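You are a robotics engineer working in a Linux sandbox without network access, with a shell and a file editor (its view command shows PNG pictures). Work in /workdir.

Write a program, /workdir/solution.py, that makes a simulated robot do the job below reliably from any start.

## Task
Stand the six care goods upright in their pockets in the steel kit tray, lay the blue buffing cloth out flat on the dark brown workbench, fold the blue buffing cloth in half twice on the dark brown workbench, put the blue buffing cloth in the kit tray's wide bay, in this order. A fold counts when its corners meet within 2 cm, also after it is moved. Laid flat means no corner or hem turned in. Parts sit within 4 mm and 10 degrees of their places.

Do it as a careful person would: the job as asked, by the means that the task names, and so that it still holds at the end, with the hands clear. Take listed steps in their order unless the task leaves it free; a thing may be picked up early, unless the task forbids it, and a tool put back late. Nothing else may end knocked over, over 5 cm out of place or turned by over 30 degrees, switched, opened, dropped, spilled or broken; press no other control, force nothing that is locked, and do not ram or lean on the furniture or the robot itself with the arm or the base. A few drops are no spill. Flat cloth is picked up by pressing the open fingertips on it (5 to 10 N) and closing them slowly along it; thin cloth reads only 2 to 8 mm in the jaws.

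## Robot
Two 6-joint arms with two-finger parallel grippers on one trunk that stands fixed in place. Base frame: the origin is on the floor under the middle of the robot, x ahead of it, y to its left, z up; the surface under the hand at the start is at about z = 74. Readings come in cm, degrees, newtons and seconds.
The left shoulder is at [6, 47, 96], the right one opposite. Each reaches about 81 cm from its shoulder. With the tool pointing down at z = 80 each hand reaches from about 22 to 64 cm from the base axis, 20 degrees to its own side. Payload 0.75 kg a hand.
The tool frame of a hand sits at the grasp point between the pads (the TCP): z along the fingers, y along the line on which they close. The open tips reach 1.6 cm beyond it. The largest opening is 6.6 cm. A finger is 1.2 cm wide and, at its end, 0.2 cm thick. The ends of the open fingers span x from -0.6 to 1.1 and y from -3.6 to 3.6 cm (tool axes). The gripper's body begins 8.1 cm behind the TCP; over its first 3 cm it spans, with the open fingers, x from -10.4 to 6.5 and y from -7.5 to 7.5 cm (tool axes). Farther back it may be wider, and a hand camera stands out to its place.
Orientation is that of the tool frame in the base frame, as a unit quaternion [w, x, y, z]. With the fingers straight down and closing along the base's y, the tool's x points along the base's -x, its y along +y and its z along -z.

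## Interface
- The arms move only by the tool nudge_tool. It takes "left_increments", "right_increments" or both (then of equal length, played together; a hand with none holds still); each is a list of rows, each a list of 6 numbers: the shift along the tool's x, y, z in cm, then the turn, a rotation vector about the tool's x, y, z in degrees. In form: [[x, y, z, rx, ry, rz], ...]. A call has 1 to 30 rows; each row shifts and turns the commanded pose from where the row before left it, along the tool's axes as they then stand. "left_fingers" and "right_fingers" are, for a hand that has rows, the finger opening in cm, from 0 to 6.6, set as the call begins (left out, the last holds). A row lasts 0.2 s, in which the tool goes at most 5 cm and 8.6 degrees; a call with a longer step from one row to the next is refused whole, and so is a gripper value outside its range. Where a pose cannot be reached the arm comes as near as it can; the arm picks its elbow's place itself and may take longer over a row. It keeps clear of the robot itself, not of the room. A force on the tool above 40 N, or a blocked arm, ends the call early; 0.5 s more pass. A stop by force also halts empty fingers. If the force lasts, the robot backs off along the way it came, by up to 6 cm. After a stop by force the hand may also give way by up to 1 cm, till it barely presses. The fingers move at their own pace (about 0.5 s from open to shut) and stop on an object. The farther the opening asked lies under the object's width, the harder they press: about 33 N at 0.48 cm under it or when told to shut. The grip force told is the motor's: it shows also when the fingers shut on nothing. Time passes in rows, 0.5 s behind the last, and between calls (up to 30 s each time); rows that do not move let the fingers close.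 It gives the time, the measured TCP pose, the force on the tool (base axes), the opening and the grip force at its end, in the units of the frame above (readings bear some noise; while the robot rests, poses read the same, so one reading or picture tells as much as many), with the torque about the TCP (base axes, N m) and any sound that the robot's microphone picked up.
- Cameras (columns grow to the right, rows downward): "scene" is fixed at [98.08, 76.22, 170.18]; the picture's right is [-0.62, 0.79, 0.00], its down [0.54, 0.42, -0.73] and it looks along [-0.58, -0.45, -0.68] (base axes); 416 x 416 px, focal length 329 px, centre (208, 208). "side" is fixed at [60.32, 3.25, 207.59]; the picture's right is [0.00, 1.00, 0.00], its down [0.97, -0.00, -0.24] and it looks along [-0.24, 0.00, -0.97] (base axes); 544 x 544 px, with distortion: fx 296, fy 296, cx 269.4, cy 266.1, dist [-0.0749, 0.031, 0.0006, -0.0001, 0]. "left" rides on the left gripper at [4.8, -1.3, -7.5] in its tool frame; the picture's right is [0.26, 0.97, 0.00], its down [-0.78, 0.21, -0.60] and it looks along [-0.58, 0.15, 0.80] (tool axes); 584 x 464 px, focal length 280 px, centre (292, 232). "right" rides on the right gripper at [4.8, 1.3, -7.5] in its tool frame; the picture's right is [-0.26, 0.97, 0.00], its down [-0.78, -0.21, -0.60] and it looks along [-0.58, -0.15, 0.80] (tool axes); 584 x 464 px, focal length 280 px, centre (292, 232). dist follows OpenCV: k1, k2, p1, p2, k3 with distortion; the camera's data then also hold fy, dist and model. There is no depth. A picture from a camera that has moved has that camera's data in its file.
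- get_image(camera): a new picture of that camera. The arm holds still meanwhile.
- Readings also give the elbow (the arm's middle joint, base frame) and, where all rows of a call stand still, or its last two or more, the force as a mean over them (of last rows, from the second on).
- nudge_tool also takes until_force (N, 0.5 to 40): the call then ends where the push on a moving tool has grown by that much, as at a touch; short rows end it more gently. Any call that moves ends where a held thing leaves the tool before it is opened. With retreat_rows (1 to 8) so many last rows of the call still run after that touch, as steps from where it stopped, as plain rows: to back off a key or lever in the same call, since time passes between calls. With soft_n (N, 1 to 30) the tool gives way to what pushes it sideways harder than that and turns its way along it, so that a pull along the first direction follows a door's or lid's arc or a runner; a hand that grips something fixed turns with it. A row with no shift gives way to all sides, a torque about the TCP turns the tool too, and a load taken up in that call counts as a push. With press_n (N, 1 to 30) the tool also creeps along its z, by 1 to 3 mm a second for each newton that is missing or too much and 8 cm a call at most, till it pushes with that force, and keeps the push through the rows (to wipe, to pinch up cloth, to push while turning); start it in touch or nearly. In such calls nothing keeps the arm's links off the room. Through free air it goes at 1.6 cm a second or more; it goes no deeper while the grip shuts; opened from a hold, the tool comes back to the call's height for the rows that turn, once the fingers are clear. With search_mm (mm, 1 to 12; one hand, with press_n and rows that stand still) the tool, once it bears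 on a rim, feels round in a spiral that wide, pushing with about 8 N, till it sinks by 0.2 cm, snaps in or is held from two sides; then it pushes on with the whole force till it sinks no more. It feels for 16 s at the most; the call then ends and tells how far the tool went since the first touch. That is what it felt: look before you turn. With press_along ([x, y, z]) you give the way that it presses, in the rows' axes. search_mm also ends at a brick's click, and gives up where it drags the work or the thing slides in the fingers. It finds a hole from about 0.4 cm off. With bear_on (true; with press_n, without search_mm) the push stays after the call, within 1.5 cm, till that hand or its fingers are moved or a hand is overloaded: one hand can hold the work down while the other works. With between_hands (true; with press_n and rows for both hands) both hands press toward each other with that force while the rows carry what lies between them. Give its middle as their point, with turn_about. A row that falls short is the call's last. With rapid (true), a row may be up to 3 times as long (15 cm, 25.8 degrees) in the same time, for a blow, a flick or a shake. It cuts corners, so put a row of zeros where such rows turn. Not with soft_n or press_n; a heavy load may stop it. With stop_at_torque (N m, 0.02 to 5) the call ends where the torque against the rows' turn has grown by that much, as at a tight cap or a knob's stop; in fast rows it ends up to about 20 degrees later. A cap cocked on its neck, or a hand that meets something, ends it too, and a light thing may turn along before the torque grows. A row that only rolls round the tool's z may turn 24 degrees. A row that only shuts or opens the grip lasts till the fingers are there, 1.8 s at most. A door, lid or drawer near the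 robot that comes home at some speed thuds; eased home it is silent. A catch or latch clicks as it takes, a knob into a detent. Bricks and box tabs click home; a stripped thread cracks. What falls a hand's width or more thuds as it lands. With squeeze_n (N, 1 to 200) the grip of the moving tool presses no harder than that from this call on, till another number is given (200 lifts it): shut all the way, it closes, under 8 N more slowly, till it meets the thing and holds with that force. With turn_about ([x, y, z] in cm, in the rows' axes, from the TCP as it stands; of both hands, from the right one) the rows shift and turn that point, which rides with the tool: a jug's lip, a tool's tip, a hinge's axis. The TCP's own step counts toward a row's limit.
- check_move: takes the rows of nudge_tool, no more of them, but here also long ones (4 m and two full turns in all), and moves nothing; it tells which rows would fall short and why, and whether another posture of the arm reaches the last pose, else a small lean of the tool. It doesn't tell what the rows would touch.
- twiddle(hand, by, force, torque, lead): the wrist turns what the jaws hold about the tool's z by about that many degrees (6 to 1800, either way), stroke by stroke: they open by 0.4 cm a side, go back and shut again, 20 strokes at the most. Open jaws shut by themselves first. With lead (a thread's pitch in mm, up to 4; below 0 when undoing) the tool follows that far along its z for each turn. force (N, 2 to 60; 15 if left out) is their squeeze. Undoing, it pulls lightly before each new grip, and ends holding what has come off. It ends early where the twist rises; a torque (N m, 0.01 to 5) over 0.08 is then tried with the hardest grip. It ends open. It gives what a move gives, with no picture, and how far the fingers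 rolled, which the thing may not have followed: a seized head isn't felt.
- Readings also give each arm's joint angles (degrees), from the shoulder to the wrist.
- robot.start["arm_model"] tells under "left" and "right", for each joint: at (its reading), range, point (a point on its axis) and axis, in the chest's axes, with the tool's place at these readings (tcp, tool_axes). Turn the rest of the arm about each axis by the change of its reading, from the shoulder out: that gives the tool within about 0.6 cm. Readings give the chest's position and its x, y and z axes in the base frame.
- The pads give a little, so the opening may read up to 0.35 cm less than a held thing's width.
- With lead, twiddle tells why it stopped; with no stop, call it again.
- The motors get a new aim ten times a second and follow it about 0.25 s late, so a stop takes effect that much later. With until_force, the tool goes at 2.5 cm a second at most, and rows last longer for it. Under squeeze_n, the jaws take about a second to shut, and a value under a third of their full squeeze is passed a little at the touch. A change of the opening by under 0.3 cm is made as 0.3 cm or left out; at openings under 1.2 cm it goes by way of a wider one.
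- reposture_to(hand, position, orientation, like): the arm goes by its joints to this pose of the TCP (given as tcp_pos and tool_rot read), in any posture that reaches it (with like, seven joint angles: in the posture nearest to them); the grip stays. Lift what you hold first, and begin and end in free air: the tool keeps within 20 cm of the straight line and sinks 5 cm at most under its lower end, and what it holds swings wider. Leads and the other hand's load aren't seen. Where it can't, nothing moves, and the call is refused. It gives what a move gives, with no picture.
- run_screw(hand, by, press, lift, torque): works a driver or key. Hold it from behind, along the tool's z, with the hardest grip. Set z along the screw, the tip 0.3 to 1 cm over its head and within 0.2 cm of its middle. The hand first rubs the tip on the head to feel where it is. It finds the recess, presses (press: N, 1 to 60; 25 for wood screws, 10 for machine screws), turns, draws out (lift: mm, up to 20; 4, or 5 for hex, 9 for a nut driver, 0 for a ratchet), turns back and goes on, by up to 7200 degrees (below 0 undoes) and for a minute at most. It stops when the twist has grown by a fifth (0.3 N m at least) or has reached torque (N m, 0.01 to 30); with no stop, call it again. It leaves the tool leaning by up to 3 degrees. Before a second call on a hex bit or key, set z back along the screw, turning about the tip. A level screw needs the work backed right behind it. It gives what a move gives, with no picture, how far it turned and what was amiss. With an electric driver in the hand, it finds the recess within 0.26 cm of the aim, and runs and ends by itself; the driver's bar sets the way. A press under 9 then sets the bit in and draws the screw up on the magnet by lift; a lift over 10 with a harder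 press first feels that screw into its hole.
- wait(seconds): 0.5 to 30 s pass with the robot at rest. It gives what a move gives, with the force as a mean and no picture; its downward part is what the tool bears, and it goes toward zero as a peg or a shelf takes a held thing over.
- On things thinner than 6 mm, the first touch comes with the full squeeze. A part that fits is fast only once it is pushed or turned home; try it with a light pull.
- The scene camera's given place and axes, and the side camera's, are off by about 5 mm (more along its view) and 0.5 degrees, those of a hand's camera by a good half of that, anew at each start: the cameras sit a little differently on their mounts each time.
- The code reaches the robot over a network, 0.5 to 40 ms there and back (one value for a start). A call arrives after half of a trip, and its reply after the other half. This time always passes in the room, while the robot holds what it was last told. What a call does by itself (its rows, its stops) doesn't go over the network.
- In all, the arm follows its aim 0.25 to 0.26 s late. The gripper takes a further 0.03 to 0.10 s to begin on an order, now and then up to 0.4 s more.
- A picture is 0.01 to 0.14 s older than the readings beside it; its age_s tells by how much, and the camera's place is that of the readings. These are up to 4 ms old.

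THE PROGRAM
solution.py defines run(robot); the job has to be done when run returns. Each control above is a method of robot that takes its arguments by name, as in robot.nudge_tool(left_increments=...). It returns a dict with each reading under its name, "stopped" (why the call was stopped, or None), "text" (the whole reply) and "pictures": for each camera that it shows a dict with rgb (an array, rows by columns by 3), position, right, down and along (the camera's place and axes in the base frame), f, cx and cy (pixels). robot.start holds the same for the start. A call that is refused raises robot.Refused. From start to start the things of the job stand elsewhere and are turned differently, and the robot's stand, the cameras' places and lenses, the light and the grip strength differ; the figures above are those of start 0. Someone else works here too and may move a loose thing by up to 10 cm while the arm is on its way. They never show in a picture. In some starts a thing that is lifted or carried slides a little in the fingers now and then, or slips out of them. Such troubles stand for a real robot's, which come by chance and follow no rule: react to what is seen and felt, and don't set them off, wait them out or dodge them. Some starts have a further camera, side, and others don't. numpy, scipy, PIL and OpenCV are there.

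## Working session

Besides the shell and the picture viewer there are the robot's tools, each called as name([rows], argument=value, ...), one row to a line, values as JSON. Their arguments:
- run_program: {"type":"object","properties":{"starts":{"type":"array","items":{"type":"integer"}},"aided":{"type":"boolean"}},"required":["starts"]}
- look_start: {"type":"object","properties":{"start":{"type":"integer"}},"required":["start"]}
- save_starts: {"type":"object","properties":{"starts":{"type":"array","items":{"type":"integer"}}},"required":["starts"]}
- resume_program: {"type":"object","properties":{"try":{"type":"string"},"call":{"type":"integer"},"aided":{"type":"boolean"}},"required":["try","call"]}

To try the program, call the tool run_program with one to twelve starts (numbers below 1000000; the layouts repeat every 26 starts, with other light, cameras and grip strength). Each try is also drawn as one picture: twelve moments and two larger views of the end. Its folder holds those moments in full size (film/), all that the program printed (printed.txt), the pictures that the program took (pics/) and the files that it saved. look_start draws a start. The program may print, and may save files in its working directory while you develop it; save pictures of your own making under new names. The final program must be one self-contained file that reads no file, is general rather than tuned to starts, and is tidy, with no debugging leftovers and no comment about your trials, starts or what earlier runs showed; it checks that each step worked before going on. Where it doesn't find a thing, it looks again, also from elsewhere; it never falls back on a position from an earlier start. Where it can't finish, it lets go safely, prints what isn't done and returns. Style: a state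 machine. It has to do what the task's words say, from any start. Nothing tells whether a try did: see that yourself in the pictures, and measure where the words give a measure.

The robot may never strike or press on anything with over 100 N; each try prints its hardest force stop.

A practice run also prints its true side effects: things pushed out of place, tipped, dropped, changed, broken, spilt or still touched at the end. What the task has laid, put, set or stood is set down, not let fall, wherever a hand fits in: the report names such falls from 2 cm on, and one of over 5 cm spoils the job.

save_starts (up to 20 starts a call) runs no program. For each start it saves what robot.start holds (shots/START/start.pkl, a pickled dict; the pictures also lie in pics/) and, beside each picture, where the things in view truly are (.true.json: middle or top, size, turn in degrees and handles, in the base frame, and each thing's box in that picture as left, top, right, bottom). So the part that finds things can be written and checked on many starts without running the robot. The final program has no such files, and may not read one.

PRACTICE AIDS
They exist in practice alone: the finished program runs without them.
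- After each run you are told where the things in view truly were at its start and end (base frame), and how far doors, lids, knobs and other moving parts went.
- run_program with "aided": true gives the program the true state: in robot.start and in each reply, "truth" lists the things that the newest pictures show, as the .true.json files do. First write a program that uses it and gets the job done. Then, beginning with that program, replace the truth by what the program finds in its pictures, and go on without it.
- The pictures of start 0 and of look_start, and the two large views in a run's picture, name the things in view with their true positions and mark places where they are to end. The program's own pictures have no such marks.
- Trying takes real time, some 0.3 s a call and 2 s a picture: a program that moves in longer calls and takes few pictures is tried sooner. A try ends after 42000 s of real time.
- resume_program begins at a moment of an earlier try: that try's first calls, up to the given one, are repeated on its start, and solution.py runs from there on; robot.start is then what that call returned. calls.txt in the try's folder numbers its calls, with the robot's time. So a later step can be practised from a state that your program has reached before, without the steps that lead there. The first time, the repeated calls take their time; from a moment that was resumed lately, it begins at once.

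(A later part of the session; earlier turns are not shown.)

```bash
cd /workdir && cat src/b_cam.py src/c_arm.py
```

```text
# ---------------------------------------------------------------- pictures

# Ranges of log(red / green), log(blue / green) and log brightness, each relative to the bench.
COLOURS = {"bench": ((-0.09, 0.09), (-0.09, 0.08), (-0.7, 0.55)),
           "red": ((0.55, 9), (-0.4, 0.3), (-9, 9)),
           "yellow": ((0.0, 0.45), (-9, -0.68), (-9, 9)),
           "green": ((-9, -0.27), (-0.8, -0.12), (-9, 9)),
           "pink": ((0.18, 0.55), (0.06, 0.4), (-9, 9)),
           "orange": ((0.31, 0.62), (-0.7, -0.22), (-9, 9)),
           "wood": ((0.08, 0.34), (-0.62, -0.22), (-9, 9)),
           "cream": ((-0.11, 0.1), (-0.32, -0.07), (0.3, 9)),
           "white": ((-0.18, 0.1), (-0.07, 0.16), (0.15, 9)),
           "blue": ((-9, -0.15), (0.14, 9), (-9, 9))}


class View:
    """A picture with its camera's pose (x right, y down, z along) and lens."""

    def __init__(self, picture):
        self.rgb = np.ascontiguousarray(picture["rgb"][:, :, :3], np.uint8)
        axes = np.column_stack([picture["right"], picture["down"], picture["along"]])
        self.pose = Pose(picture["position"], Rotation.from_matrix(axes).as_matrix())
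        self.focal = vec(picture["f"], picture.get("fy", picture["f"]))
        self.centre = vec(picture["cx"], picture["cy"]) - 0.5
        self.dist = np.array(picture["dist"], float) if "dist" in picture else None
        self.size = vec(self.rgb.shape[1], self.rgb.shape[0])
        self.hidden = np.zeros(self.rgb.shape[:2], np.uint8)
        self.smooth = cv2.GaussianBlur(self.rgb.astype(np.float32), (0, 0), 0.7) + 8
        self.shade = np.log(self.smooth.mean(2))
        red, green, blue = cv2.split(np.log(self.smooth))
        self.tint = np.dstack([red - green, blue - green, self.shade])
        self.bench_tint = vec(0.06, -0.02, 4.15)
        self.likenesses = {}
        self.blockers = []

    def likeness(self, colour):
        """How much each pixel looks like a colour, from 0 to 1."""
        if colour not in self.likenesses:
            low, high = (np.array(COLOURS[colour]).T + self.bench_tint).astype(np.float32)
            inside = np.minimum(self.tint - low, high - self.tint) / np.float32((0.08, 0.08, 0.3))
            self.likenesses[colour] = np.clip(inside.min(2) + 0.5, 0, 1)
        return self.likenesses[colour]

    def measure_bench(self):
        """The bench's tint in this picture, or None if little of it shows."""
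        pixels = self.project(Chart((30, -25), (58, 25), 1.0).points(BENCH))
        tints = sample(self.tint, pixels)[self.shows(pixels)]
        tints = tints[(np.abs(tints - vec(0.06, -0.02, 4.15)) < (0.17, 0.17, 0.7)).all(1)]
        return np.median(tints, axis=0) if len(tints) > 200 else None

    def pixels(self, local):
        """Pixels of points given in the camera's frame."""
        flat = local[..., :2] / np.maximum(local[..., 2:], 0.2)
        if self.dist is not None:
            k1, k2, p1, p2, k3 = self.dist
            flat = np.clip(flat, -1.5, 1.5)
            x, y = flat[..., 0], flat[..., 1]
            r2 = x * x + y * y
            gain = 1 + r2 * (k1 + r2 * (k2 + r2 * k3))
            flat = np.stack([x * gain + 2 * p1 * x * y + p2 * (r2 + 2 * x * x),
                             y * gain + 2 * p2 * x * y + p1 * (r2 + 2 * y * y)], -1)
        return np.clip(flat * self.focal + self.centre, -2e4, 2e4)

    def project(self, points):
        return self.pixels(self.pose.local(points))

    def rays(self, pixels):
        flat = (np.asarray(pixels, float).reshape(-1, 2) - self.centre) / self.focal
        if self.dist is not None:
            flat = cv2.undistortPoints(flat[:, None], np.eye(3), self.dist)[:, 0]
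        return np.column_stack([flat, np.ones(len(flat))]) @ self.pose.R.T

    def on_level(self, pixels, z):
        """Where the pixels' rays meet the level plane at height z."""
        rays = self.rays(pixels)
        return self.pose.p + rays * ((z - self.pose.p[2]) / np.minimum(rays[:, 2], -1e-3))[:, None]

    def frames(self, pixels, margin=2):
        return ((pixels >= margin) & (pixels <= self.size - 1 - margin)).all(-1)

    def shows(self, pixels, margin=2):
        """Which pixels lie in the picture and behind nothing that is known to be in the way."""
        index = np.clip(np.round(pixels), 0, self.size - 1).astype(int)
        return self.frames(pixels, margin) & (self.hidden[index[..., 1], index[..., 0]] == 0)

    def outline(self, points, grow=0):
        """Mask of the convex hull of the points."""
        mask = np.zeros(self.rgb.shape[:2], np.uint8)
        local = self.pose.local(points)
        if (local[:, 2] > 0.2).any():
            hull = cv2.convexHull(np.round(self.pixels(local)).astype(np.int32))
            cv2.fillConvexPoly(mask, hull, 1)
            if grow:
                cv2.polylines(mask, [hull], True, 1, 2 * grow)
        return mask

    def hide(self, points, grow=3):
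        """Note a convex body that stands in the way."""
        self.hidden = self.hidden | self.outline(points, grow)
        self.blockers = self.blockers + [spatial.ConvexHull(points).equations]

    def covered(self, points):
        """Which points lie behind one of the bodies that are known to be in the way."""
        covered = np.zeros(len(points), bool)
        for faces in self.blockers:
            outside = faces[:, :3] @ self.pose.p + faces[:, 3]
            rate = (points - self.pose.p) @ faces[:, :3].T + 1e-9
            enters = np.where(rate < 0, -outside / rate, 0).max(1)
            covered |= enters < np.where(rate > 0, -outside / rate, 1).min(1).clip(None, 1)
        return covered

    def normals(self, points, tangents, outward):
        """Pixels of edge points, and the edges' unit normals in the picture on the side of `outward`."""
        pixels = self.project(points)
        along = self.project(points + 0.05 * tangents) - pixels
        normals = np.column_stack([-along[:, 1], along[:, 0]])
        side = ((self.project(points + 0.05 * outward) - pixels) * normals).sum(1)
        return pixels, normals * (np.sign(side) / (np.linalg.norm(normals, axis=1) + 1e-9))[:, None]


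class Chart:
    """A level raster in some frame: columns along its x, rows along its y."""

    def __init__(self, low, high, cell, frame=None):
        self.low, self.cell = np.array(low, float), cell
        self.frame = frame or Pose(np.zeros(3), np.eye(3))
        self.xy = np.stack(np.meshgrid(np.arange(low[0], high[0], cell), np.arange(low[1], high[1], cell)), -1)
        self.shape = self.xy.shape[:2]

    def points(self, z):
        return self.frame.apply(np.dstack([self.xy, np.full(self.shape, z)]))

    def cells(self, points):
        return (np.asarray(points, float)[..., :2] - self.low) / self.cell

    def places(self, cells):
        return self.low + np.asarray(cells, float) * self.cell

    def polygon(self, points):
        mask = np.zeros(self.shape, np.uint8)
        return cv2.fillPoly(mask, [np.round(self.cells(points) * 16).astype(np.int32)], 1, shift=4)


def sample(image, pixels):
    """Values of an image at an array of pixels, interpolated."""
    pixels = np.asarray(pixels, np.float32)
    grid = pixels.reshape(-1, pixels.shape[-2], 2)
    values = cv2.remap(image, grid, None, cv2.INTER_LINEAR, borderMode=cv2.BORDER_CONSTANT)
    return values.reshape(pixels.shape[:-1] + image.shape[2:])


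def profiles(image, pixels, normals, reach):
    """Values across edges at half-pixel steps, averaged a little along them."""
    steps = np.arange(-reach, reach + 0.01, 0.5)
    across = pixels[:, None] + steps[None, :, None] * normals[:, None]
    along = normals[:, None, ::-1] * vec(1, -1)
    return steps, sum(sample(image, across + k * along) for k in (-1, 0, 1)) / 3


def peaks(steps, strength, least, ample, weights=None):
    """For each row, the offset of its clearest peak near the middle, and whether it has one."""
    inner = strength[:, 1:-1]
    is_peak = (inner >= strength[:, :-2]) & (inner > strength[:, 2:]) & (inner > least)
    score = np.where(is_peak, np.minimum(inner, ample) * np.exp(-0.5 * (steps[1:-1] / steps[-1]) ** 2), 0)
    around = np.clip(score.argmax(1)[:, None] + 1 + np.arange(-3, 4), 0, len(steps) - 1)
    share = np.take_along_axis(np.maximum(strength if weights is None else weights, 0), around, 1) ** 2
    return (share * steps[around]).sum(1) / (share.sum(1) + 1e-12), score.max(1) > 0


def robust_fit(misses, start, sureness, rounds=4):
    """Minimise misses(x), scaled to unit noise, under a prior of zero mean and information `sureness`.

    Returns x, the misses at x and the information that they carry."""
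    x = np.array(start, float)
    for _ in range(rounds):
        miss = misses(x)
        slope = np.column_stack([(misses(x + step) - miss) / 0.01 for step in 0.01 * np.eye(len(x))])
        weighted = slope.T / (1 + miss ** 2)
        information = weighted @ slope
        x -= np.linalg.solve(information + sureness, weighted @ miss + sureness @ x)
    return x, misses(x), information


def spread(*deviations):
    """Information matrix of independent errors."""
    return np.diag(1.0 / np.array(deviations, float) ** 2)


# ---------------------------------------------------------------- arms

class Trouble(Exception):
    """A step did not go as planned; the job looks again and decides anew."""


class Slip(Trouble):
    """A call ended early: what was held left the hand, or the hand met something."""


def box_points(xs, ys, zs):
    return np.array([(x, y, z) for x in xs for y in ys for z in zs], float)


def finger_points(side, opening):
    """Corners of one finger in the tool frame."""
    sections = ((TIP, -0.25, 0.95, 0.0, 0.2), (-3.1, -1.85, 1.9, 0.3, 2.2), (-5.9, -2.8, 2.7, 0.3, 2.4))
    return np.vstack([box_points((x0, x1), (side * (opening / 2 + y0), side * (opening / 2 + y1)), (z,))
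                      for z, x0, x1, y0, y1 in sections])


GRIPPER = np.vstack([finger_points(-1, OPEN), finger_points(1, OPEN),
                     box_points((-10.4, 6.5), (-7.5, 7.5), (-8.1, -11.1))])


def finger_edges(opening):
    """Points on the fingertips' outline as the hand's camera sees it: points, tangents, outward directions."""
    rows = []
    for side in (-1, 1):
        y = opening / 2 + 0.013
        for start, along, length, outward in (
                (vec(0.855, side * y, TIP), vec(-1, 0, 0), 1.015, vec(0, -side, 0)),
                (vec(-0.16, side * y, TIP), vec(-0.341, side * 0.089, -1), 4.5, vec(0, -side, 0)),
                (vec(0.855, side * (y + 0.153), TIP), vec(0.202, side * 0.427, -1), 3.5, vec(1, 0, 0))):
            rows += [(start + along * length * share, unit(along), outward) for share in np.linspace(0.15, 0.85, 14)]
    return [np.array(column) for column in zip(*rows)]


class Arm:
    """One arm: where it is read, where it truly is, and what to command to bring it somewhere.

    `errors` are the calibrated faults of the chain from the base to the camera: six joint offsets,
    the last link's shift and turn, and the base's shift and tilt."""

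    ERROR_SPREAD = vec(1.2, 0.8, 0.5, 3, 3, 3, 0.3, 0.3, 0.4, 0.35, 0.35, 0.35, 0.9, 0.9, 0.4, 0.7, 0.7)
    JOINT_PLAY = vec(0.08, 0.08, 0.08, 0.2, 0.25, 0.3)

    def __init__(self, side, start):
        self.side = side
        self.sign = 1 if side == "left" else -1
        chest = Pose(start["chest position"], Rotation.from_matrix(np.array(start["chest axes"]).T).as_matrix())
        self.model = Kinematics(start["arm_model"][side], chest)
        self.shoulder = self.model.shoulder
        self.note(start)
        self.given_mount = self.read.inverse() @ View(start["pictures"][side]).pose
        self.mount = self.given_mount
        self.errors = np.zeros(len(self.ERROR_SPREAD))
        self.command, self.aim, self.goal = self.read, self.q.copy(), self.q.copy()
        self.drift = np.zeros(6)
        self.give = np.column_stack([(0, 0.16, 0.19, 0.5, 0.5, 0), (0.24, 0.55, 0.45, 0.17, 0.15, 0.23)])
        self.give_doubt = [np.diag(vec(sag, 0.15) ** 2) for sag in (0.01, 0.04, 0.04, 0.3, 0.3, 0.01)]

    def note(self, reply):
        self.read = Pose(reply[self.side + "_tcp_pos"], from_quaternion(reply[self.side + "_tool_rot"]))
        joints = np.array(reply[self.side + "_joint angles"])[self.model.used]
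        finer = self.model.inverse(self.read, joints)
        self.q = finer if finer is not None and np.abs(finer - joints).max() < 0.5 else joints
        self.force = np.array(reply[self.side + "_wrist_force"], float)
        self.opening = reply[self.side + "_opening"]
        self.grip = reply[self.side + "_gripper_force"]

    # true poses

    def base_fault(self, errors):
        tilt = turn([errors[15], errors[16], 0.0])
        return Pose(errors[12:15] + self.shoulder - tilt @ self.shoulder, tilt)

    def camera_at(self, q, errors=None):
        """The camera's true pose at joint readings q, and its twist for a unit of each error."""
        errors = self.errors if errors is None else errors
        tool, points, axes = self.model.chain(q + errors[:6])
        camera = tool @ self.given_mount.moved(errors[6:12])
        spin = lambda axes, about: np.vstack([np.radians(np.cross(axes, camera.p - about)).T, axes.T])
        slide = lambda axes: np.vstack([axes.T, np.zeros((3, 3))])
        slope = np.hstack([spin(axes, points), slide(tool.R.T), spin(tool.R.T, camera.p),
                           slide(np.eye(3)), spin(np.eye(3)[:2], self.shoulder)])
        return self.base_fault(errors) @ camera, slope

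    def last_link(self):
        return self.given_mount.moved(self.errors[6:12]) @ self.mount.inverse()

    def tool_at(self, q):
        return self.base_fault(self.errors) @ self.model.forward(q + self.errors[:6]) @ self.last_link()

    @property
    def tool(self):
        return self.tool_at(self.q)

    def joints_for(self, pose, seed=None):
        """Joint readings at which the tool truly stands at `pose`, or None if that is out of easy reach."""
        plain = self.base_fault(self.errors).inverse() @ pose @ self.last_link().inverse()
        q = self.model.solve(plain, (self.goal if seed is None else seed) + self.errors[:6])
        if q is None:
            return None
        q = q - self.errors[:6]
        low, high = self.model.limits.T
        easy = (q > low + 5).all() and (q < high - 5).all() and q[2] > 18 and q[4] > 8 and abs(q[3]) < 100
        return q if easy else None

    # sag and friction

    def loads(self, q):
        """Rough gravity torque on each joint."""
        tool, points, axes = self.model.chain(q)
        masses = ((0.8, (points[1] + points[2]) / 2, 1), (0.6, (points[2] + points[4]) / 2, 2),
                  (0.9, points[4] + (tool.p - points[4]) * 0.42 - tool.R[:, 0], 5))
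        torque = np.zeros(6)
        for mass, centre, last in masses:
            lever = np.cross(centre - points[:last + 1], UP)
            torque[:last + 1] -= 0.0981 * mass * (lever * axes[:last + 1]).sum(1)
        return torque

    def aim_for(self, q, drift):
        """Joint command that brings the joints to q, when they last moved the way of `drift` (-1 to 1)."""
        return q - self.give[:, 0] * self.loads(q) + self.give[:, 1] * drift

    def learn_give(self, moved):
        """Refine sag and friction from where the joints came to rest in free air."""
        loads = self.loads(self.q)
        for i in np.flatnonzero(moved & (np.abs(self.drift) > 0.95)):
            feature = vec(loads[i], -self.drift[i])
            doubt = self.give_doubt[i]
            gain = doubt @ feature / (feature @ doubt @ feature + 0.25 ** 2)
            self.give[i] += gain * np.clip(self.q[i] - self.aim[i] - self.give[i] @ feature, -0.8, 0.8)
            self.give_doubt[i] = doubt - np.outer(gain, feature @ doubt)

    def row_to(self, aim):
        """The row that takes the command to the joint aim."""
        pose = self.model.forward(aim)
        step = self.command.inverse() @ pose
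        self.command, self.aim = pose, aim
        return [float(v) for v in (*step.p, *turn_of(step.R))]

    def rows_along(self, joints):
        rows = []
        for q in joints:
            self.drift = np.clip(self.drift + (q - self.goal) / 0.15, -1, 1)
            self.goal = q
            rows.append(self.row_to(self.aim_for(q, self.drift)))
        return rows

    def line(self, poses, step, count=None, seed=None):
        """Joints along straight lines from the present goal through the poses, or None."""
        q = self.goal if seed is None else seed
        here, joints = self.tool_at(q), []
        for pose in poses:
            pieces = count or self.pieces(here, pose, step)
            for share in np.arange(1, pieces + 1) / pieces:
                q, before = self.joints_for(here.toward(pose, share), q), q
                if q is None or np.abs(q - before).max() > 40:
                    return None
                joints.append(q)
            here = pose
        return joints

    @staticmethod
    def pieces(here, there, step):
        twist = here.twist_to(there)
        return max(1, int(np.ceil(max(norm(twist[:3]) / step, norm(twist[3:]) / min(7.0, 3.5 * step)))))

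    def sweep(self, q, seed=None):
        """Joints along a straight line in joint space, in steps that a row allows."""
        start = self.goal if seed is None else seed
        probes = [self.model.forward(start + (q - start) * share) for share in np.linspace(0, 1, 7)]
        count = 6 * max(norm(a.twist_to(b)[:3]) / 3.8 for a, b in zip(probes, probes[1:]))
        count = int(np.ceil(max(count, 6 * max(norm(a.twist_to(b)[3:]) / 7 for a, b in zip(probes, probes[1:])), 1)))
        return [start + (q - start) * share for share in np.arange(1, count + 1) / count]


class Body:
    """The robot: moves of one or both arms, grips and pictures."""

    def __init__(self, robot):
        self.robot = robot
        self.left, self.right = Arm("left", robot.start), Arm("right", robot.start)
        self.arms = (self.left, self.right)
        self.fixed_cameras = [name for name in ("side", "scene") if name in robot.start["pictures"]]
        self.bench_tints = {}

    def other(self, arm):
        return self.right if arm is self.left else self.left

    def note(self, reply):
        for arm in self.arms:
            arm.note(reply)

    def synchronise(self, arm, lift=0.0):
        """Make the command a known pose again, close to where the arm stands."""
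        for rise in (lift, lift + 1.5, lift + 4.0):
            q = arm.model.inverse(arm.read.shifted(rise * UP), arm.q)
            if q is None:
                continue
            aim = arm.aim_for(q, np.zeros(6))
            pose = arm.model.forward(aim)
            like = np.insert(aim, 2, 0.0).tolist()
            try:
                self.note(self.robot.reposture_to(hand=arm.side, position=pose.p.tolist(),
                                                  orientation=to_quaternion(pose.R), like=like))
            except self.robot.Refused:
                continue
            arm.command, arm.aim, arm.goal, arm.drift = pose, aim, q, np.zeros(6)
            return
        arm.goal, arm.drift = arm.q.copy(), np.zeros(6)
        arm.aim = arm.aim_for(arm.q, arm.drift)
        arm.command = arm.model.forward(arm.aim)

    def send(self, rows, fingers=None, **options):
        """Play rows, given for each arm, together; raises Slip if a call ends early."""
        length = max(len(own) for own in rows.values())
        for first in range(0, length, 30):
            call = dict(options)
            for arm, own in rows.items():
                call[arm.side + "_increments"] = (own + [[0.0] * 6] * (length - len(own)))[first:first + 30]
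                if fingers is not None:
                    call[arm.side + "_fingers"] = float(fingers)
            try:
                reply = self.robot.nudge_tool(**call)
                self.note(reply)
                stopped = reply["stopped"]
            except self.robot.Refused as refusal:
                stopped = str(refusal)
            if stopped:
                for arm in rows:
                    self.synchronise(arm, 0.5)
                raise Slip(stopped)

    def follow(self, joints, fingers=None, free=True):
        """Take each arm along its list of joint readings."""
        before = {arm: arm.q for arm in joints}
        self.send({arm: arm.rows_along(path) for arm, path in joints.items()}, fingers)
        if free:
            for arm in joints:
                arm.learn_give(np.abs(arm.q - before[arm]) > 1.5)

    def move(self, arm, poses, step=3.0, fingers=None, free=True):
        """Take the tool along straight lines through the poses."""
        joints = arm.line(poses, step)
        if joints is None:
            raise Trouble("the %s hand cannot go there" % arm.side)
        self.follow({arm: joints}, fingers, free)

    def move_both(self, poses, step=3.0, fingers=None, free=True):
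        """Take several tools along straight lines through their poses, in step with each other."""
        joints = {arm: [arm.goal] for arm in poses}
        for stage in zip(*poses.values()):
            count = max(arm.pieces(arm.tool_at(joints[arm][-1]), pose, step) for arm, pose in zip(poses, stage))
            for arm, pose in zip(poses, stage):
                part = arm.line([pose], step, count, joints[arm][-1])
                if part is None:
                    raise Trouble("the %s hand cannot go there" % arm.side)
                joints[arm] += part
        self.follow({arm: path[1:] for arm, path in joints.items()}, fingers, free)

    def travel(self, arm, q, clear=87.0, fingers=None):
        """Swing the arm by its joints to q, raising it on the way so that the gripper stays above `clear`."""
        lowest = lambda joints: arm.tool_at(joints).apply(GRIPPER)[:, 2].min()
        clear = min(clear, lowest(arm.goal) - 0.3, lowest(q) - 0.3)
        for raised in (0, 6, 12, 18, 26, 36):
            middle = (arm.goal + q) / 2 - vec(0, raised, 0, 0, 0, 0)
            path = arm.sweep(middle) + arm.sweep(q, middle) if raised else arm.sweep(q)
            if min(lowest(joints) for joints in path) >= clear:
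                break
        self.follow({arm: path}, fingers)

    def park(self, arm):
        """Take the hand up and out to its own side."""
        pose = Pose(vec(24, 66 * arm.sign, 106), pointing_down(45 * arm.sign))
        if norm(arm.tool.p - pose.p) > 5:
            self.rise(arm)
            self.travel(arm, arm.joints_for(pose, np.zeros(6)))

    def rise(self, arm, clear=85.0):
        """Lift the hand straight up until the whole gripper is above `clear`."""
        tool = arm.tool_at(arm.goal)
        lacking = clear - tool.apply(GRIPPER)[:, 2].min()
        if lacking > 0.5:
            joints = arm.line([tool.shifted(lacking * UP)], 2.5) or arm.sweep(arm.goal - vec(0, lacking * 1.2, 0, 0, 0, 0))
            self.follow({arm: joints}, free=False)

    def settle(self, arms, tolerance, tries=4):
        """Work against friction until each tool is within `tolerance` of its goal."""
        for _ in range(tries):
            rows = {}
            for arm in arms:
                miss = arm.goal - arm.q
                if norm(arm.tool.apply([0, 0, 3]) - arm.tool_at(arm.goal).apply([0, 0, 3])) > tolerance:
                    turned = (np.abs(miss) > 0.12) & (miss * arm.drift < 0)
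                    wanted = np.where(turned, np.sign(miss), arm.drift)
                    aim = arm.aim + np.clip(miss, -3, 3) * 0.9 + 0.6 * arm.give[:, 1] * (wanted - arm.drift)
                    arm.drift = wanted
                    rows[arm] = [arm.row_to(aim)]
            if not rows:
                return
            self.send(rows)

    def fingers(self, arms, opening, rows=1, **options):
        self.send({arm: [[0.0] * 6] * rows for arm in arms}, opening, **options)

    def wait(self, seconds):
        self.note(self.robot.wait(seconds=seconds))

    def picture(self, camera):
        view = View(self.robot.get_image(camera=camera)["pictures"][camera])
        tints = self.bench_tints.setdefault(camera, [])
        if len(tints) < 12:
            tints += [tint for tint in [view.measure_bench()] if tint is not None]
        if tints:
            view.bench_tint = np.median(tints, axis=0)
        return view

    def look(self, arm):
        """A picture from a hand's camera at its calibrated pose, with the fingers masked."""
        view = self.picture(arm.side)
        view.q = arm.q.copy()
        view.pose = arm.camera_at(arm.q)[0]
        tool = arm.tool
        for side in (-1, 1):
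            view.hide(tool.apply(finger_points(side, arm.opening)), 18 if arm.mount is arm.given_mount else 6)
        return view


def fit_mount(arm, views):
    """The camera's true place on the gripper, from the open fingers' outline in several pictures."""
    view = copy.copy(views[0])
    brightest = np.percentile([v.shade for v in views], 80, axis=0).astype(np.float32)
    points, tangents, outward = finger_edges(OPEN)
    fault = np.zeros(6)
    for reach in (24, 14, 8, 4, 3):
        view.pose = arm.given_mount.moved(fault)
        pixels, normals = view.normals(points, tangents, outward)
        steps, values = profiles(brightest, pixels, normals, reach + 1)
        offsets, found = peaks(steps[1:-1], values[:, 2:] - values[:, :-2], 0.05, 0.4, np.diff(np.exp(values))[:, 1:])
        edges = pixels + offsets[:, None] * normals

        def misses(x):
            seen = view.pixels(arm.given_mount.moved(x).local(points))
            return ((seen - edges) * normals).sum(1)[found] / (reach / 4)

        fault = robust_fit(misses, fault, spread(0.3, 0.3, 0.4, 0.3, 0.3, 0.3))[0]
    return arm.given_mount.moved(fault)
```

```bash
cd /workdir && cat src/d_tray.py src/e_goods.py
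```

```text
# ---------------------------------------------------------------- the tray

FLOOR, FOAM, RIM = 74.4, 76.4, 76.8
TRAY_HALF = vec(13.4, 12.3)
STRIP, STRIP_EDGE = -9.637, -6.126
# kind of thing, middle in the tray's frame, half sizes (one for a round pocket)
POCKETS = (("brush", vec(STRIP, 9.755), (2.92, 0.92)), ("block", vec(STRIP, 5.53), (2.62, 1.52)),
           ("jar", vec(STRIP, -4.117), (2.52,)), ("bar", vec(STRIP - 1.91, 1.21), (1.22, 1.22)),
           ("bar", vec(STRIP + 1.91, 1.21), (1.22, 1.22)), ("bottle", vec(STRIP, -9.545), (1.72,)))


def level_frame(x, y, yaw):
    return Pose([x, y, 0.0], about_z(yaw))


def tray_edges():
    """Edge points in the tray's frame, the directions in which each drops off, and which belong to the rim."""
    rows = []

    def straight(middle, drop, half, z, step, rim=False):
        rows.extend((np.append(middle + t * drop[::-1], z), np.append(drop, 0), rim)
                    for t in np.linspace(-half, half, int(2 * half / step) + 1))

    for _, middle, half in POCKETS:
        if len(half) == 1:
            for angle in np.linspace(0, 360, int(18 * half[0]), endpoint=False):
                rows.append((np.append(middle, FOAM) + half[0] * direction(angle), -direction(angle), False))
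        else:
            for out in (vec(1, 0), vec(-1, 0), vec(0, 1), vec(0, -1)):
                straight(middle + out * half, -out, 0.8 * np.abs(out[::-1]) @ half, FOAM, 0.3)
    straight(vec(STRIP_EDGE, 0), vec(1, 0), 11.0, FOAM, 0.4)
    for out in (vec(1, 0), vec(-1, 0), vec(0, 1), vec(0, -1)):
        straight(out * TRAY_HALF, out, np.abs(out[::-1]) @ TRAY_HALF - 1.4, RIM, 0.7, True)
    return [np.array(column) for column in zip(*rows)]


EDGE_POINTS, EDGE_DROPS, EDGE_IS_RIM = tray_edges()


def edge_field(view, points):
    """Edge directions (cosine and sine of the doubled angle) of the picture resampled at a raster of points."""
    pixels = view.project(points)
    shown = cv2.erode(view.shows(pixels).astype(np.uint8), np.ones((5, 5), np.uint8))
    shade = sample(view.shade, pixels)
    gx, gy = cv2.Sobel(shade, -1, 1, 0) / 8, cv2.Sobel(shade, -1, 0, 1) / 8
    size = np.hypot(gx, gy) + 1e-6
    weight = np.minimum(size / 0.07, 1) * shown / size ** 2
    return [cv2.GaussianBlur(weight * part, (0, 0), 1.3) for part in (gx * gx - gy * gy, 2 * gx * gy)]


def match_edges(field, cells, normals):
    """Best score and shift (in cells) of an outline over an edge field."""
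    low = np.floor(cells.min(0))
    index = np.round(cells - low).astype(int)
    score = 0
    for plane, values in zip(field, (normals[:, 0] ** 2 - normals[:, 1] ** 2, 2 * normals[:, 0] * normals[:, 1])):
        pattern = np.zeros(index.max(0)[::-1] + 1, np.float32)
        np.add.at(pattern, (index[:, 1], index[:, 0]), values)
        score = score + cv2.matchTemplate(plane, pattern, cv2.TM_CCORR)
    _, best, _, place = cv2.minMaxLoc(score)
    return best / len(cells), place - low


def search_tray(view, low=(8, -45), high=(85, 90), cell=0.3):
    """The tray's likeliest frame within a region, and its score."""
    chart = Chart(low, high, cell)
    field = edge_field(view, chart.points(FOAM + 0.2))
    best = (0.0, None)
    for yaw in np.arange(0, 360, 3):
        spin = about_z(yaw)[:2, :2]
        score, shift = match_edges(field, EDGE_POINTS[:, :2] @ spin.T / cell, EDGE_DROPS[:, :2] @ spin.T)
        if score > best[0]:
            best = (score, level_frame(*chart.places(shift), yaw))
    return best


def align_view(view, tray):
    """Turn and shift a roughly known camera so that the tray's edges fall near their image."""
    middle = tray.apply([STRIP / 2, 0, FOAM])
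    distance = norm(middle - view.pose.p)
    along = (middle - view.pose.p) / distance
    right = unit(np.cross(view.pose.R[:, 1], along))
    facing = Pose(view.pose.p, np.column_stack([right, np.cross(along, right), along]))
    flatten = lambda points: facing.local(points)[:, :2] / facing.local(points)[:, 2:] * distance
    points = tray.apply(EDGE_POINTS)
    flat = flatten(points)
    tangents = flatten(points + 0.05 * np.cross(EDGE_DROPS, UP) @ tray.R.T) - flat
    normals = tangents[:, ::-1] * vec(1, -1) / np.linalg.norm(tangents, axis=1)[:, None]
    margin = 4 + 0.2 * distance
    chart = Chart(flat.min(0) - margin, flat.max(0) + margin, distance / 200, facing)
    field = edge_field(view, chart.points(distance))
    best = (-1.0,)
    for roll in np.arange(-9, 9.1, 1.5):
        for scale in (0.92, 0.96, 1.0, 1.04, 1.08):
            spin = about_z(roll)[:2, :2]
            cells = chart.cells(scale * flat @ spin.T)
            score, shift = match_edges(field, cells, normals @ spin.T)
            if score > best[0]:
                best = (score, chart.places(cells + shift))
    seen = view.project(facing.apply(np.column_stack([best[1], np.full(len(flat), distance)])))
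    shown, start = view.shows(seen), view.pose
    misses = lambda x: (view.pixels(start.moved(x).local(points)) - seen)[shown].ravel() / 20
    view.pose = start.moved(robust_fit(misses, np.zeros(6), spread(2, 2, 2, 5, 5, 5), 6)[0])


def visible_edges(view, tray):
    """The tray's edge points that make clean edges in a view: points, pixels, normals, and where the far side is darker."""
    points, drops = tray.apply(EDGE_POINTS), EDGE_DROPS @ tray.R.T
    pixels, normals = view.normals(points, np.cross(drops, UP), drops)
    wall = ((view.project(points - 2 * UP) - pixels) * normals).sum(1)
    clean = np.where(EDGE_IS_RIM, wall < -2, (wall < 0.5) | (wall > 4)) & view.shows(pixels, 8)
    return points[clean], pixels[clean], normals[clean], (EDGE_IS_RIM | (wall > 0.5))[clean]


def fit_view(view, tray, sureness=spread(3, 3, 3, 8, 8, 8), reaches=(8, 6, 4, 3, 3)):
    """Move the view's camera until the tray's edges fit. Returns the share that fits and the pose's information."""
    start, fault = view.pose, np.zeros(6)
    for reach in reaches:
        points, pixels, normals, darker = visible_edges(view, tray)
        if len(points) < 30:
            return 0.0, None
        steps, values = profiles(view.shade, pixels, normals, reach + 1)
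        rise = values[:, 2:] - values[:, :-2]
        light = np.exp(values)
        offsets, found = peaks(steps[1:-1], np.where(darker[:, None], -rise, np.abs(rise)), 0.045, 0.12,
                               np.abs(light[:, 2:] - light[:, :-2]))
        edges = pixels + offsets[:, None] * normals

        def misses(x):
            return ((view.pixels(start.moved(x).local(points)) - edges) * normals).sum(1)[found] / (reach / 5)

        fault, miss, information = robust_fit(misses, fault, sureness)
        view.pose = start.moved(fault)
    return float((np.abs(miss) < 1.3).sum() / len(points)), information


def edge_information(view, tray):
    """The information that the tray's edges would give about the camera's pose in this view."""
    points, pixels, normals, _ = visible_edges(view, tray)
    if len(points) < 0.6 * len(EDGE_POINTS):
        return None
    misses = lambda x: ((view.pixels(view.pose.moved(x).local(points)) - pixels) * normals).sum(1) / 0.6
    return robust_fit(misses, np.zeros(6), np.eye(6), 1)[2]


# ---------------------------------------------------------------- the bench

BENCH_CHART = Chart((14, -70), (90, 85), 0.2)


def bench_grain(view):
    """The bench's mottle on the chart as a view shows it, and where the bench is bare."""
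    points = BENCH_CHART.points(BENCH)
    pixels = view.project(points)
    steep = view.pose.p[2] - BENCH > 0.55 * np.linalg.norm(points - view.pose.p, axis=2)
    plain = cv2.GaussianBlur(sample(view.likeness("bench"), pixels), (0, 0), 1.5) > 0.6
    bare = cv2.erode((plain & steep & view.shows(pixels)).astype(np.float32), np.ones((5, 5)))
    shade = sample(view.shade, pixels)
    fine, coarse = (cv2.GaussianBlur(shade * bare, (0, 0), width) / (cv2.GaussianBlur(bare, (0, 0), width) + 1e-4)
                    for width in (1.5, 6))
    return np.clip(fine - coarse, -0.08, 0.08) * bare, bare


def fit_to_bench(view, grain):
    """Move the view's camera until the bench's mottle matches the known one. Returns the matches and their information."""
    start, fault, half = view.pose, np.zeros(6), 18
    for reach, noises in ((30, (30, 10, 4)), (8, (3, 1.5)), (4, (1.0,))):
        own, bare = bench_grain(view)
        cells, shifts = [], []
        for row in range(half + reach, BENCH_CHART.shape[0] - half - reach, half):
            for column in range(half + reach, BENCH_CHART.shape[1] - half - reach, half):
                around = lambda image, size: image[row - size:row + size + 1, column - size:column + size + 1]
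                if around(bare, half).mean() < 0.8 or (around(grain, half) != 0).mean() < 0.7:
                    continue
                scores = cv2.matchTemplate(around(grain, half + reach), around(own, half), cv2.TM_CCOEFF_NORMED)
                _, best, _, (x, y) = cv2.minMaxLoc(scores[1:-1, 1:-1])
                if best > 0.55:
                    lines = np.array([scores[y + 1, x:x + 3], scores[y:y + 3, x + 1]])
                    finer = (lines[:, 2] - lines[:, 0]) / (2 * np.maximum(2 * best - lines[:, 0] - lines[:, 2], 1e-4))
                    cells.append((column, row))
                    shifts.append(vec(x, y) + 1 - reach + np.clip(finer, -1, 1))
        if len(cells) < 10:
            return 0, None
        on_bench = lambda cells: np.column_stack([BENCH_CHART.places(cells), np.full(len(cells), BENCH)])
        pixels, points = view.project(on_bench(cells)), on_bench(np.add(cells, shifts))
        for noise in noises:
            misses = lambda x: (view.pixels(start.moved(x).local(points)) - pixels).ravel() / noise
            fault, miss, information = robust_fit(misses, fault, spread(2, 2, 2, 5, 5, 5))
        view.pose = start.moved(fault)
    return int((np.hypot(*miss.reshape(-1, 2).T) < 1.5).sum()), information


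# ---------------------------------------------------------------- calibration

class Calibration:
    """Both arms' errors and the tray's place, fitted to all sightings. Place 0 is the bench's, which stays put."""

    def __init__(self, arms, tray):
        self.arms = arms
        self.sightings = []
        self.places = [np.zeros(3)]
        self.doubt = None
        self.relocate(tray)

    @property
    def tray(self):
        return level_frame(*self.places[-1])

    def relocate(self, tray):
        """The tray stands somewhere new; earlier sightings keep their own place."""
        self.places.append(vec(*tray.p[:2], heading(tray.R[:, 0])))
        self.solve()

    def equation(self, arm, q, place):
        """Predicted camera pose, slope of a sighting's miss in all unknowns, and the scatter from joint play."""
        camera, own = arm.camera_at(q)
        size = len(arm.errors)
        slope = np.zeros((6, 2 * size + 3 * len(self.places)))
        first = size * self.arms.index(arm)
        slope[:, first:first + size] = -own
        first = 2 * size + 3 * place
        slope[:2, first:first + 2] = np.eye(2)
        slope[:, first + 2] = np.append(np.radians(np.cross(UP, camera.p - np.append(self.places[place][:2], 0))), UP)
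        play = own[:, :6] * Arm.JOINT_PLAY
        return camera, slope, play @ play.T + 0.03 ** 2 * np.eye(6)

    def solve(self):
        """Refit everything; returns the worst sighting's squared miss."""
        sureness = spread(*Arm.ERROR_SPREAD, *Arm.ERROR_SPREAD, *[1e-3] * 3, *[5.0] * (3 * len(self.places) - 3))
        worst = 0.0
        for _ in range(4):
            information, worst = sureness.copy(), 0.0
            pull = sureness @ np.concatenate([arm.errors for arm in self.arms] + [np.zeros(3 * len(self.places))])
            for arm, q, place, seen, scatter in self.sightings:
                camera, slope, play = self.equation(arm, q, place)
                miss = camera.twist_to(level_frame(*self.places[place]) @ seen)
                weight = np.linalg.inv(scatter + play)
                information += slope.T @ weight @ slope
                pull += slope.T @ weight @ miss
                worst = max(worst, miss @ weight @ miss)
            self.doubt = np.linalg.inv(information)
            step = -self.doubt @ pull
            for unknown in [arm.errors for arm in self.arms] + self.places:
                unknown += step[:len(unknown)]
                step = step[len(unknown):]
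        return worst

    def add(self, arm, view, information, of_tray=True):
        """Take in a view that was fitted to the tray or the bench; drops it and returns False if it contradicts the rest."""
        place = len(self.places) - 1 if of_tray else 0
        self.sightings.append((arm, view.q, place, level_frame(*self.places[place]).inverse() @ view.pose,
                               np.linalg.inv(information + 1e-3 * np.eye(6))))
        if self.solve() < 40:
            return True
        self.sightings.pop()
        self.solve()
        return False

    def gain(self, arm, q, information):
        """How much a sighting from joint readings q would tell."""
        _, slope, play = self.equation(arm, q, len(self.places) - 1)
        scatter = play + np.linalg.inv(information + 1e-3 * np.eye(6))
        return np.linalg.slogdet(scatter + slope @ self.doubt @ slope.T)[1] - np.linalg.slogdet(scatter)[1]

    def viewpoints(self, arm, blank, count=90):
        """Safe joint readings from which the hand's camera sees the tray, each with what it would tell."""
        random = np.random.default_rng(len(self.sightings))
        tray, view, found = self.tray, copy.copy(blank), []
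        middle = tray.apply([STRIP / 2, 0, FOAM])
        for _ in range(4000):
            place = vec(random.uniform(25, 60), random.uniform(-25, 75), random.uniform(95, 114))
            along = unit(middle - place)
            right = unit(np.cross(random.normal(size=3), along))
            R = np.column_stack([right, np.cross(along, right), along]) @ turn(random.uniform((-20, 0, 0), (20, 25, 0)))
            tool = Pose(place - R @ arm.mount.p, R)
            if not 22 < norm(middle - place) < 80 or R[2, 2] > -0.25 or tool.apply(GRIPPER)[:, 2].min() < 90:
                continue
            q = arm.joints_for(tool, arm.model.at * vec(1, 1, 1, 0, 1, 0))
            if q is None or abs(q[3]) > 70 or abs(q[5]) > 130 or q[4] < 20 or tool.p[0] < 24:
                continue
            view.pose = arm.camera_at(q)[0]
            information = edge_information(view, tray)
            if information is not None:
                found.append((q, information))
                if len(found) == count:
                    break
        return found


# ---------------------------------------------------------------- the goods

def block_points(half_x, half_y, low, high, radius):
    """A box with rounded edges."""
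    bulges = [unit(v) for v in box_points((0, 1), (0, 1), (0, 1))[1:]]
    core = vec(half_x, half_y, (high - low) / 2) - radius
    return np.array([signs * (core + radius * bulge) + (low + high) / 2 * UP
                     for signs in box_points((-1, 1), (-1, 1), (-1, 1)) for bulge in bulges])


def round_points(*rings):
    """A turned shape from (radius, height) rings."""
    return np.array([radius * direction(angle) + z * UP for radius, z in rings for angle in range(0, 360, 10)])


def solid_distances(points, half, round_about_z=False):
    """Signed distances from a box or cylinder about the origin."""
    beyond = np.abs(points) - half
    if round_about_z:
        beyond = np.column_stack([np.hypot(points[:, 0], points[:, 1]) - half[0], beyond[:, 2]])
    return np.linalg.norm(np.maximum(beyond, 0), axis=1) + np.minimum(beyond.max(1), 0)


class Kind:
    """A sort of good: convex coloured parts stacked along z from its foot."""

    def __init__(self, name, size, grip, symmetry, key, parts):
        self.name, self.size, self.grip, self.symmetry, self.key, self.parts = name, vec(*size), grip, symmetry, key, parts
        self.points = np.vstack([points for _, points in parts])
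        self.middle = size[2] / 2 * UP

    def postures(self, upright):
        """The ways it can rest on the bench."""
        if upright:
            return [about_z(yaw) for yaw in range(0, self.symmetry or 1, 15)]
        tips = [(0, 90, 0)] + [(90, 0, 0)] * (self.symmetry == 180) + [(180, 0, 0)] * (self.name in ("jar", "brush"))
        return [about_z(yaw) @ turn(tip) for tip in tips for yaw in range(0, 360, 20)]


KINDS = {kind.name: kind for kind in (
    Kind("brush", (5.6, 1.6, 5.0), 3.3, 180, "cream",
         [("wood", block_points(2.8, 0.8, 0, 3.5, 0.25)), ("cream", block_points(2.55, 0.62, 3.5, 5.0, 0.02))]),
    Kind("block", (5.0, 2.8, 4.6), 3.4, 180, "pink", [("pink", block_points(2.5, 1.4, 0, 4.6, 0.35))]),
    Kind("jar", (4.9, 4.9, 4.0), 3.35, 0, "yellow",
         [("yellow", round_points((2.31, 0), (2.41, 0.1), (2.41, 2.9))), (None, round_points((2.45, 2.9), (2.45, 3.98))),
          ("yellow", round_points((2.0, 4.0)))]),
    Kind("bar", (2.2, 2.2, 6.2), 4.7, 90, "green", [("green", block_points(1.1, 1.1, 0, 6.2, 0.2))]),
    Kind("bottle", (3.2, 3.2, 8.8), 4.4, 0, "red",
         [("white", round_points((1.3, 0), (1.51, 0.09), (1.6, 0.3), (1.6, 2.6))),
          ("red", round_points((1.6, 2.6), (1.6, 5.6))), ("white", round_points((1.6, 5.6), (1.6, 6.15), (0.8, 7.1))),
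          ("red", round_points((1.07, 7.3), (1.07, 8.7), (0.97, 8.8)))]))}


class Thing:
    """One good at a pose; `pocket` is the number of the pocket that it stands in, if any."""

    def __init__(self, kind, pose, pocket=None):
        self.kind, self.pose, self.pocket = kind, pose, pocket
        self.score = self.sharpness = 0.0

    @property
    def middle(self):
        return self.pose.apply(self.kind.middle)

    @property
    def points(self):
        return self.pose.apply(self.kind.points)

    @property
    def upright(self):
        return self.pose.R[2, 2] > 0.9

    def distances(self, points):
        """How far each point is from its body."""
        return solid_distances(self.pose.local(points) - self.kind.middle, self.kind.size / 2, not self.kind.symmetry)

    def drawn(self, view):
        """Its parts as the camera sees them, the farthest first: colour, outline corners (own frame) and their pixels."""
        eye = self.pose.local(view.pose.p)[2]
        drawn = []
        for colour, points in sorted(self.kind.parts, key=lambda part: -abs(part[1][:, 2].mean() - eye)
                                     + np.ptp(part[1][:, 2]) / 2):
            if self.pocket is not None:
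                points = np.maximum(points, (-9, -9, FOAM - FLOOR))
            pixels = view.project(self.pose.apply(points))
            hull = cv2.convexHull(pixels.astype(np.float32), returnPoints=False)[:, 0]
            drawn.append((colour, points[hull], pixels[hull]))
        return drawn

    def agreement(self, view):
        """How well its colours fill its outline and end there, from 0 to 1."""
        drawn = self.drawn(view)
        corners = np.vstack([pixels for _, _, pixels in drawn])
        margin = int(3 + 0.08 * np.ptp(corners, axis=0).max())
        low, high = (np.clip(edge, 0, view.size).astype(int) for edge in (corners.min(0) - margin, corners.max(0) + margin))
        if (high - low < 3).any():
            return 0.0
        window = np.s_[low[1]:high[1], low[0]:high[0]]
        labels = np.zeros((high - low)[::-1], np.uint8)
        for number, (_, _, pixels) in enumerate(drawn, 1):
            cv2.fillConvexPoly(labels, np.round((pixels - low) * 16).astype(np.int32), number, shift=4)
        shown = view.hidden[window] == 0
        ring = (cv2.dilate(labels, np.ones((2 * margin + 1,) * 2, np.uint8)) > 0) & (labels == 0) & shown
        area = matched = 0.0
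        for number, (colour, _, _) in enumerate(drawn, 1):
            if colour:
                inside = (labels == number) & shown
                area += inside.sum()
                matched += view.likeness(colour)[window][inside].sum()
        spilled = sum(view.likeness(colour)[window][ring].sum() for colour in {part[0] for part in drawn} - {None, "white"})
        return float(matched / max(area + spilled, 0.25 * cv2.contourArea(cv2.convexHull(corners.astype(np.float32))), 1))

    def edges(self, view, reach):
        """Points of its outline (own frame), and where and across which normal the picture shows each."""
        drawn, found = self.drawn(view), []
        for number, (colour, corners, pixels) in enumerate(drawn):
            if colour is None or len(corners) < 3:
                continue
            sides = np.roll(pixels, -1, 0) - pixels
            lengths = np.linalg.norm(sides, axis=1) + 1e-9
            places = np.interp(np.linspace(0, lengths.sum(), int(np.clip(lengths.sum() / 3, 24, 90)), endpoint=False),
                               np.append(0, np.cumsum(lengths)), np.arange(len(lengths) + 1))
            index, share = places.astype(int), places[:, None] % 1
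            points = corners[index] * (1 - share) + np.roll(corners, -1, 0)[index] * share
            world, normals = self.pose.apply(points), (sides / lengths[:, None])[index, ::-1] * vec(1, -1)
            at = view.project(world)
            aside = normals @ view.pose.R[:, :2].T * (4 * view.pose.local(world)[:, 2:] / view.focal[0])
            free = view.frames(at, reach + 2) & ~view.covered(world + aside) & ~view.covered(world - aside)
            for _, _, nearer in drawn[number + 1:]:
                outline = nearer.astype(np.float32)
                free &= np.array([cv2.pointPolygonTest(outline, tuple(p), True) < -1.5 for p in at])
            steps, likeness = profiles(view.likeness(colour), at, normals, reach + 1)
            colours = profiles(view.smooth, at, normals, reach + 1)[1]
            offsets, seen = peaks(steps[1:-1], likeness[:, :-2] - likeness[:, 2:], 0.15, 0.3,
                                  np.linalg.norm(colours[:, 2:] - colours[:, :-2], axis=2))
            found.append([values[free & seen] for values in (points, at + offsets[:, None] * normals, normals)])
        return [np.vstack(values) for values in zip(*found)]

    def fit(self, view, axes, deviations, slack=1.0):
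        """Refit its pose to the picture, given how far it may be off along and about `axes`; `slack` is in cm."""
        start, middle = self.pose, self.middle
        centred = Pose(middle, axes).inverse() @ start
        posed = lambda x: Pose(middle, axes) @ Pose(x[:3], turn(x[3:])) @ centred
        scale = view.focal[0] / max(view.pose.local(middle)[2], 5.0)
        fault = np.zeros(6)
        for share in (1.0, 0.6, 0.35, 0.2, 0.0):
            reach = int(np.clip(slack * share * scale, 3, 30))
            points, edges, normals = self.edges(view, reach)
            self.sharpness = 0.0
            if len(points) < 12:
                break
            misses = lambda x: ((view.project(posed(x).apply(points)) - edges) * normals).sum(1) / (reach / 3)
            fault, miss, _ = robust_fit(misses, fault, spread(*deviations), 3)
            self.sharpness = float((np.abs(miss) < 1.5).mean())
            self.pose = posed(fault)
        self.score = self.agreement(view)
        return self

    def refit(self, view, slack=1.0):
        """Refit it as standing or lying on a level surface."""
        return self.fit(view, np.eye(3), (1.5, 1.5, 0.03, 0.1, 0.1, 20), slack)


def resting(kind, R, xy, level=BENCH):
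    """A thing that rests with the axes R, its middle above xy."""
    return Thing(kind, Pose(np.append(xy - (R @ kind.middle)[:2], level - (kind.points @ R[2]).min()), R))


def spot(view, kind, within, level=BENCH, upright=True):
    """Things of a kind that a view shows resting on a level where `within(point)` holds, the clearest first."""
    mask = cv2.morphologyEx((view.likeness(kind.key) > 0.5).astype(np.uint8) * (1 - view.hidden), cv2.MORPH_OPEN,
                            np.ones((2, 2), np.uint8))
    _, _, stats, centres = cv2.connectedComponentsWithStats(mask)
    things = []
    for area, centre in zip(stats[1:, 4], centres[1:]):
        place = view.on_level(centre, level + 2.5)[0]
        size = area * (view.pose.local(place)[2] / view.focal[0]) ** 2
        if area < 6 or not 1.0 < size < 70 or not within(place):
            continue
        guesses = []
        for R in kind.postures(upright):
            rested = resting(kind, R, np.zeros(2), level)
            for colour, points in kind.parts:
                if colour == kind.key:
                    anchor = rested.pose.apply(points.mean(0))
                    guesses.append(Thing(kind, rested.pose.shifted(view.on_level(centre, anchor[2])[0] - anchor)))
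        for guess in guesses:
            guess.score = guess.agreement(view)
        guesses = sorted((guess for guess in guesses if guess.score > 0.25), key=lambda guess: -guess.score)
        things += [guess.refit(view) for guess in guesses[:2 if upright else 5]]
    return distinct(things)


def distinct(things):
    """The best of the things that claim the same place."""
    kept = []
    for thing in sorted(things, key=lambda thing: -thing.score):
        if all(norm(thing.middle - other.middle) > 3.0 for other in kept):
            kept.append(thing)
    return kept
```

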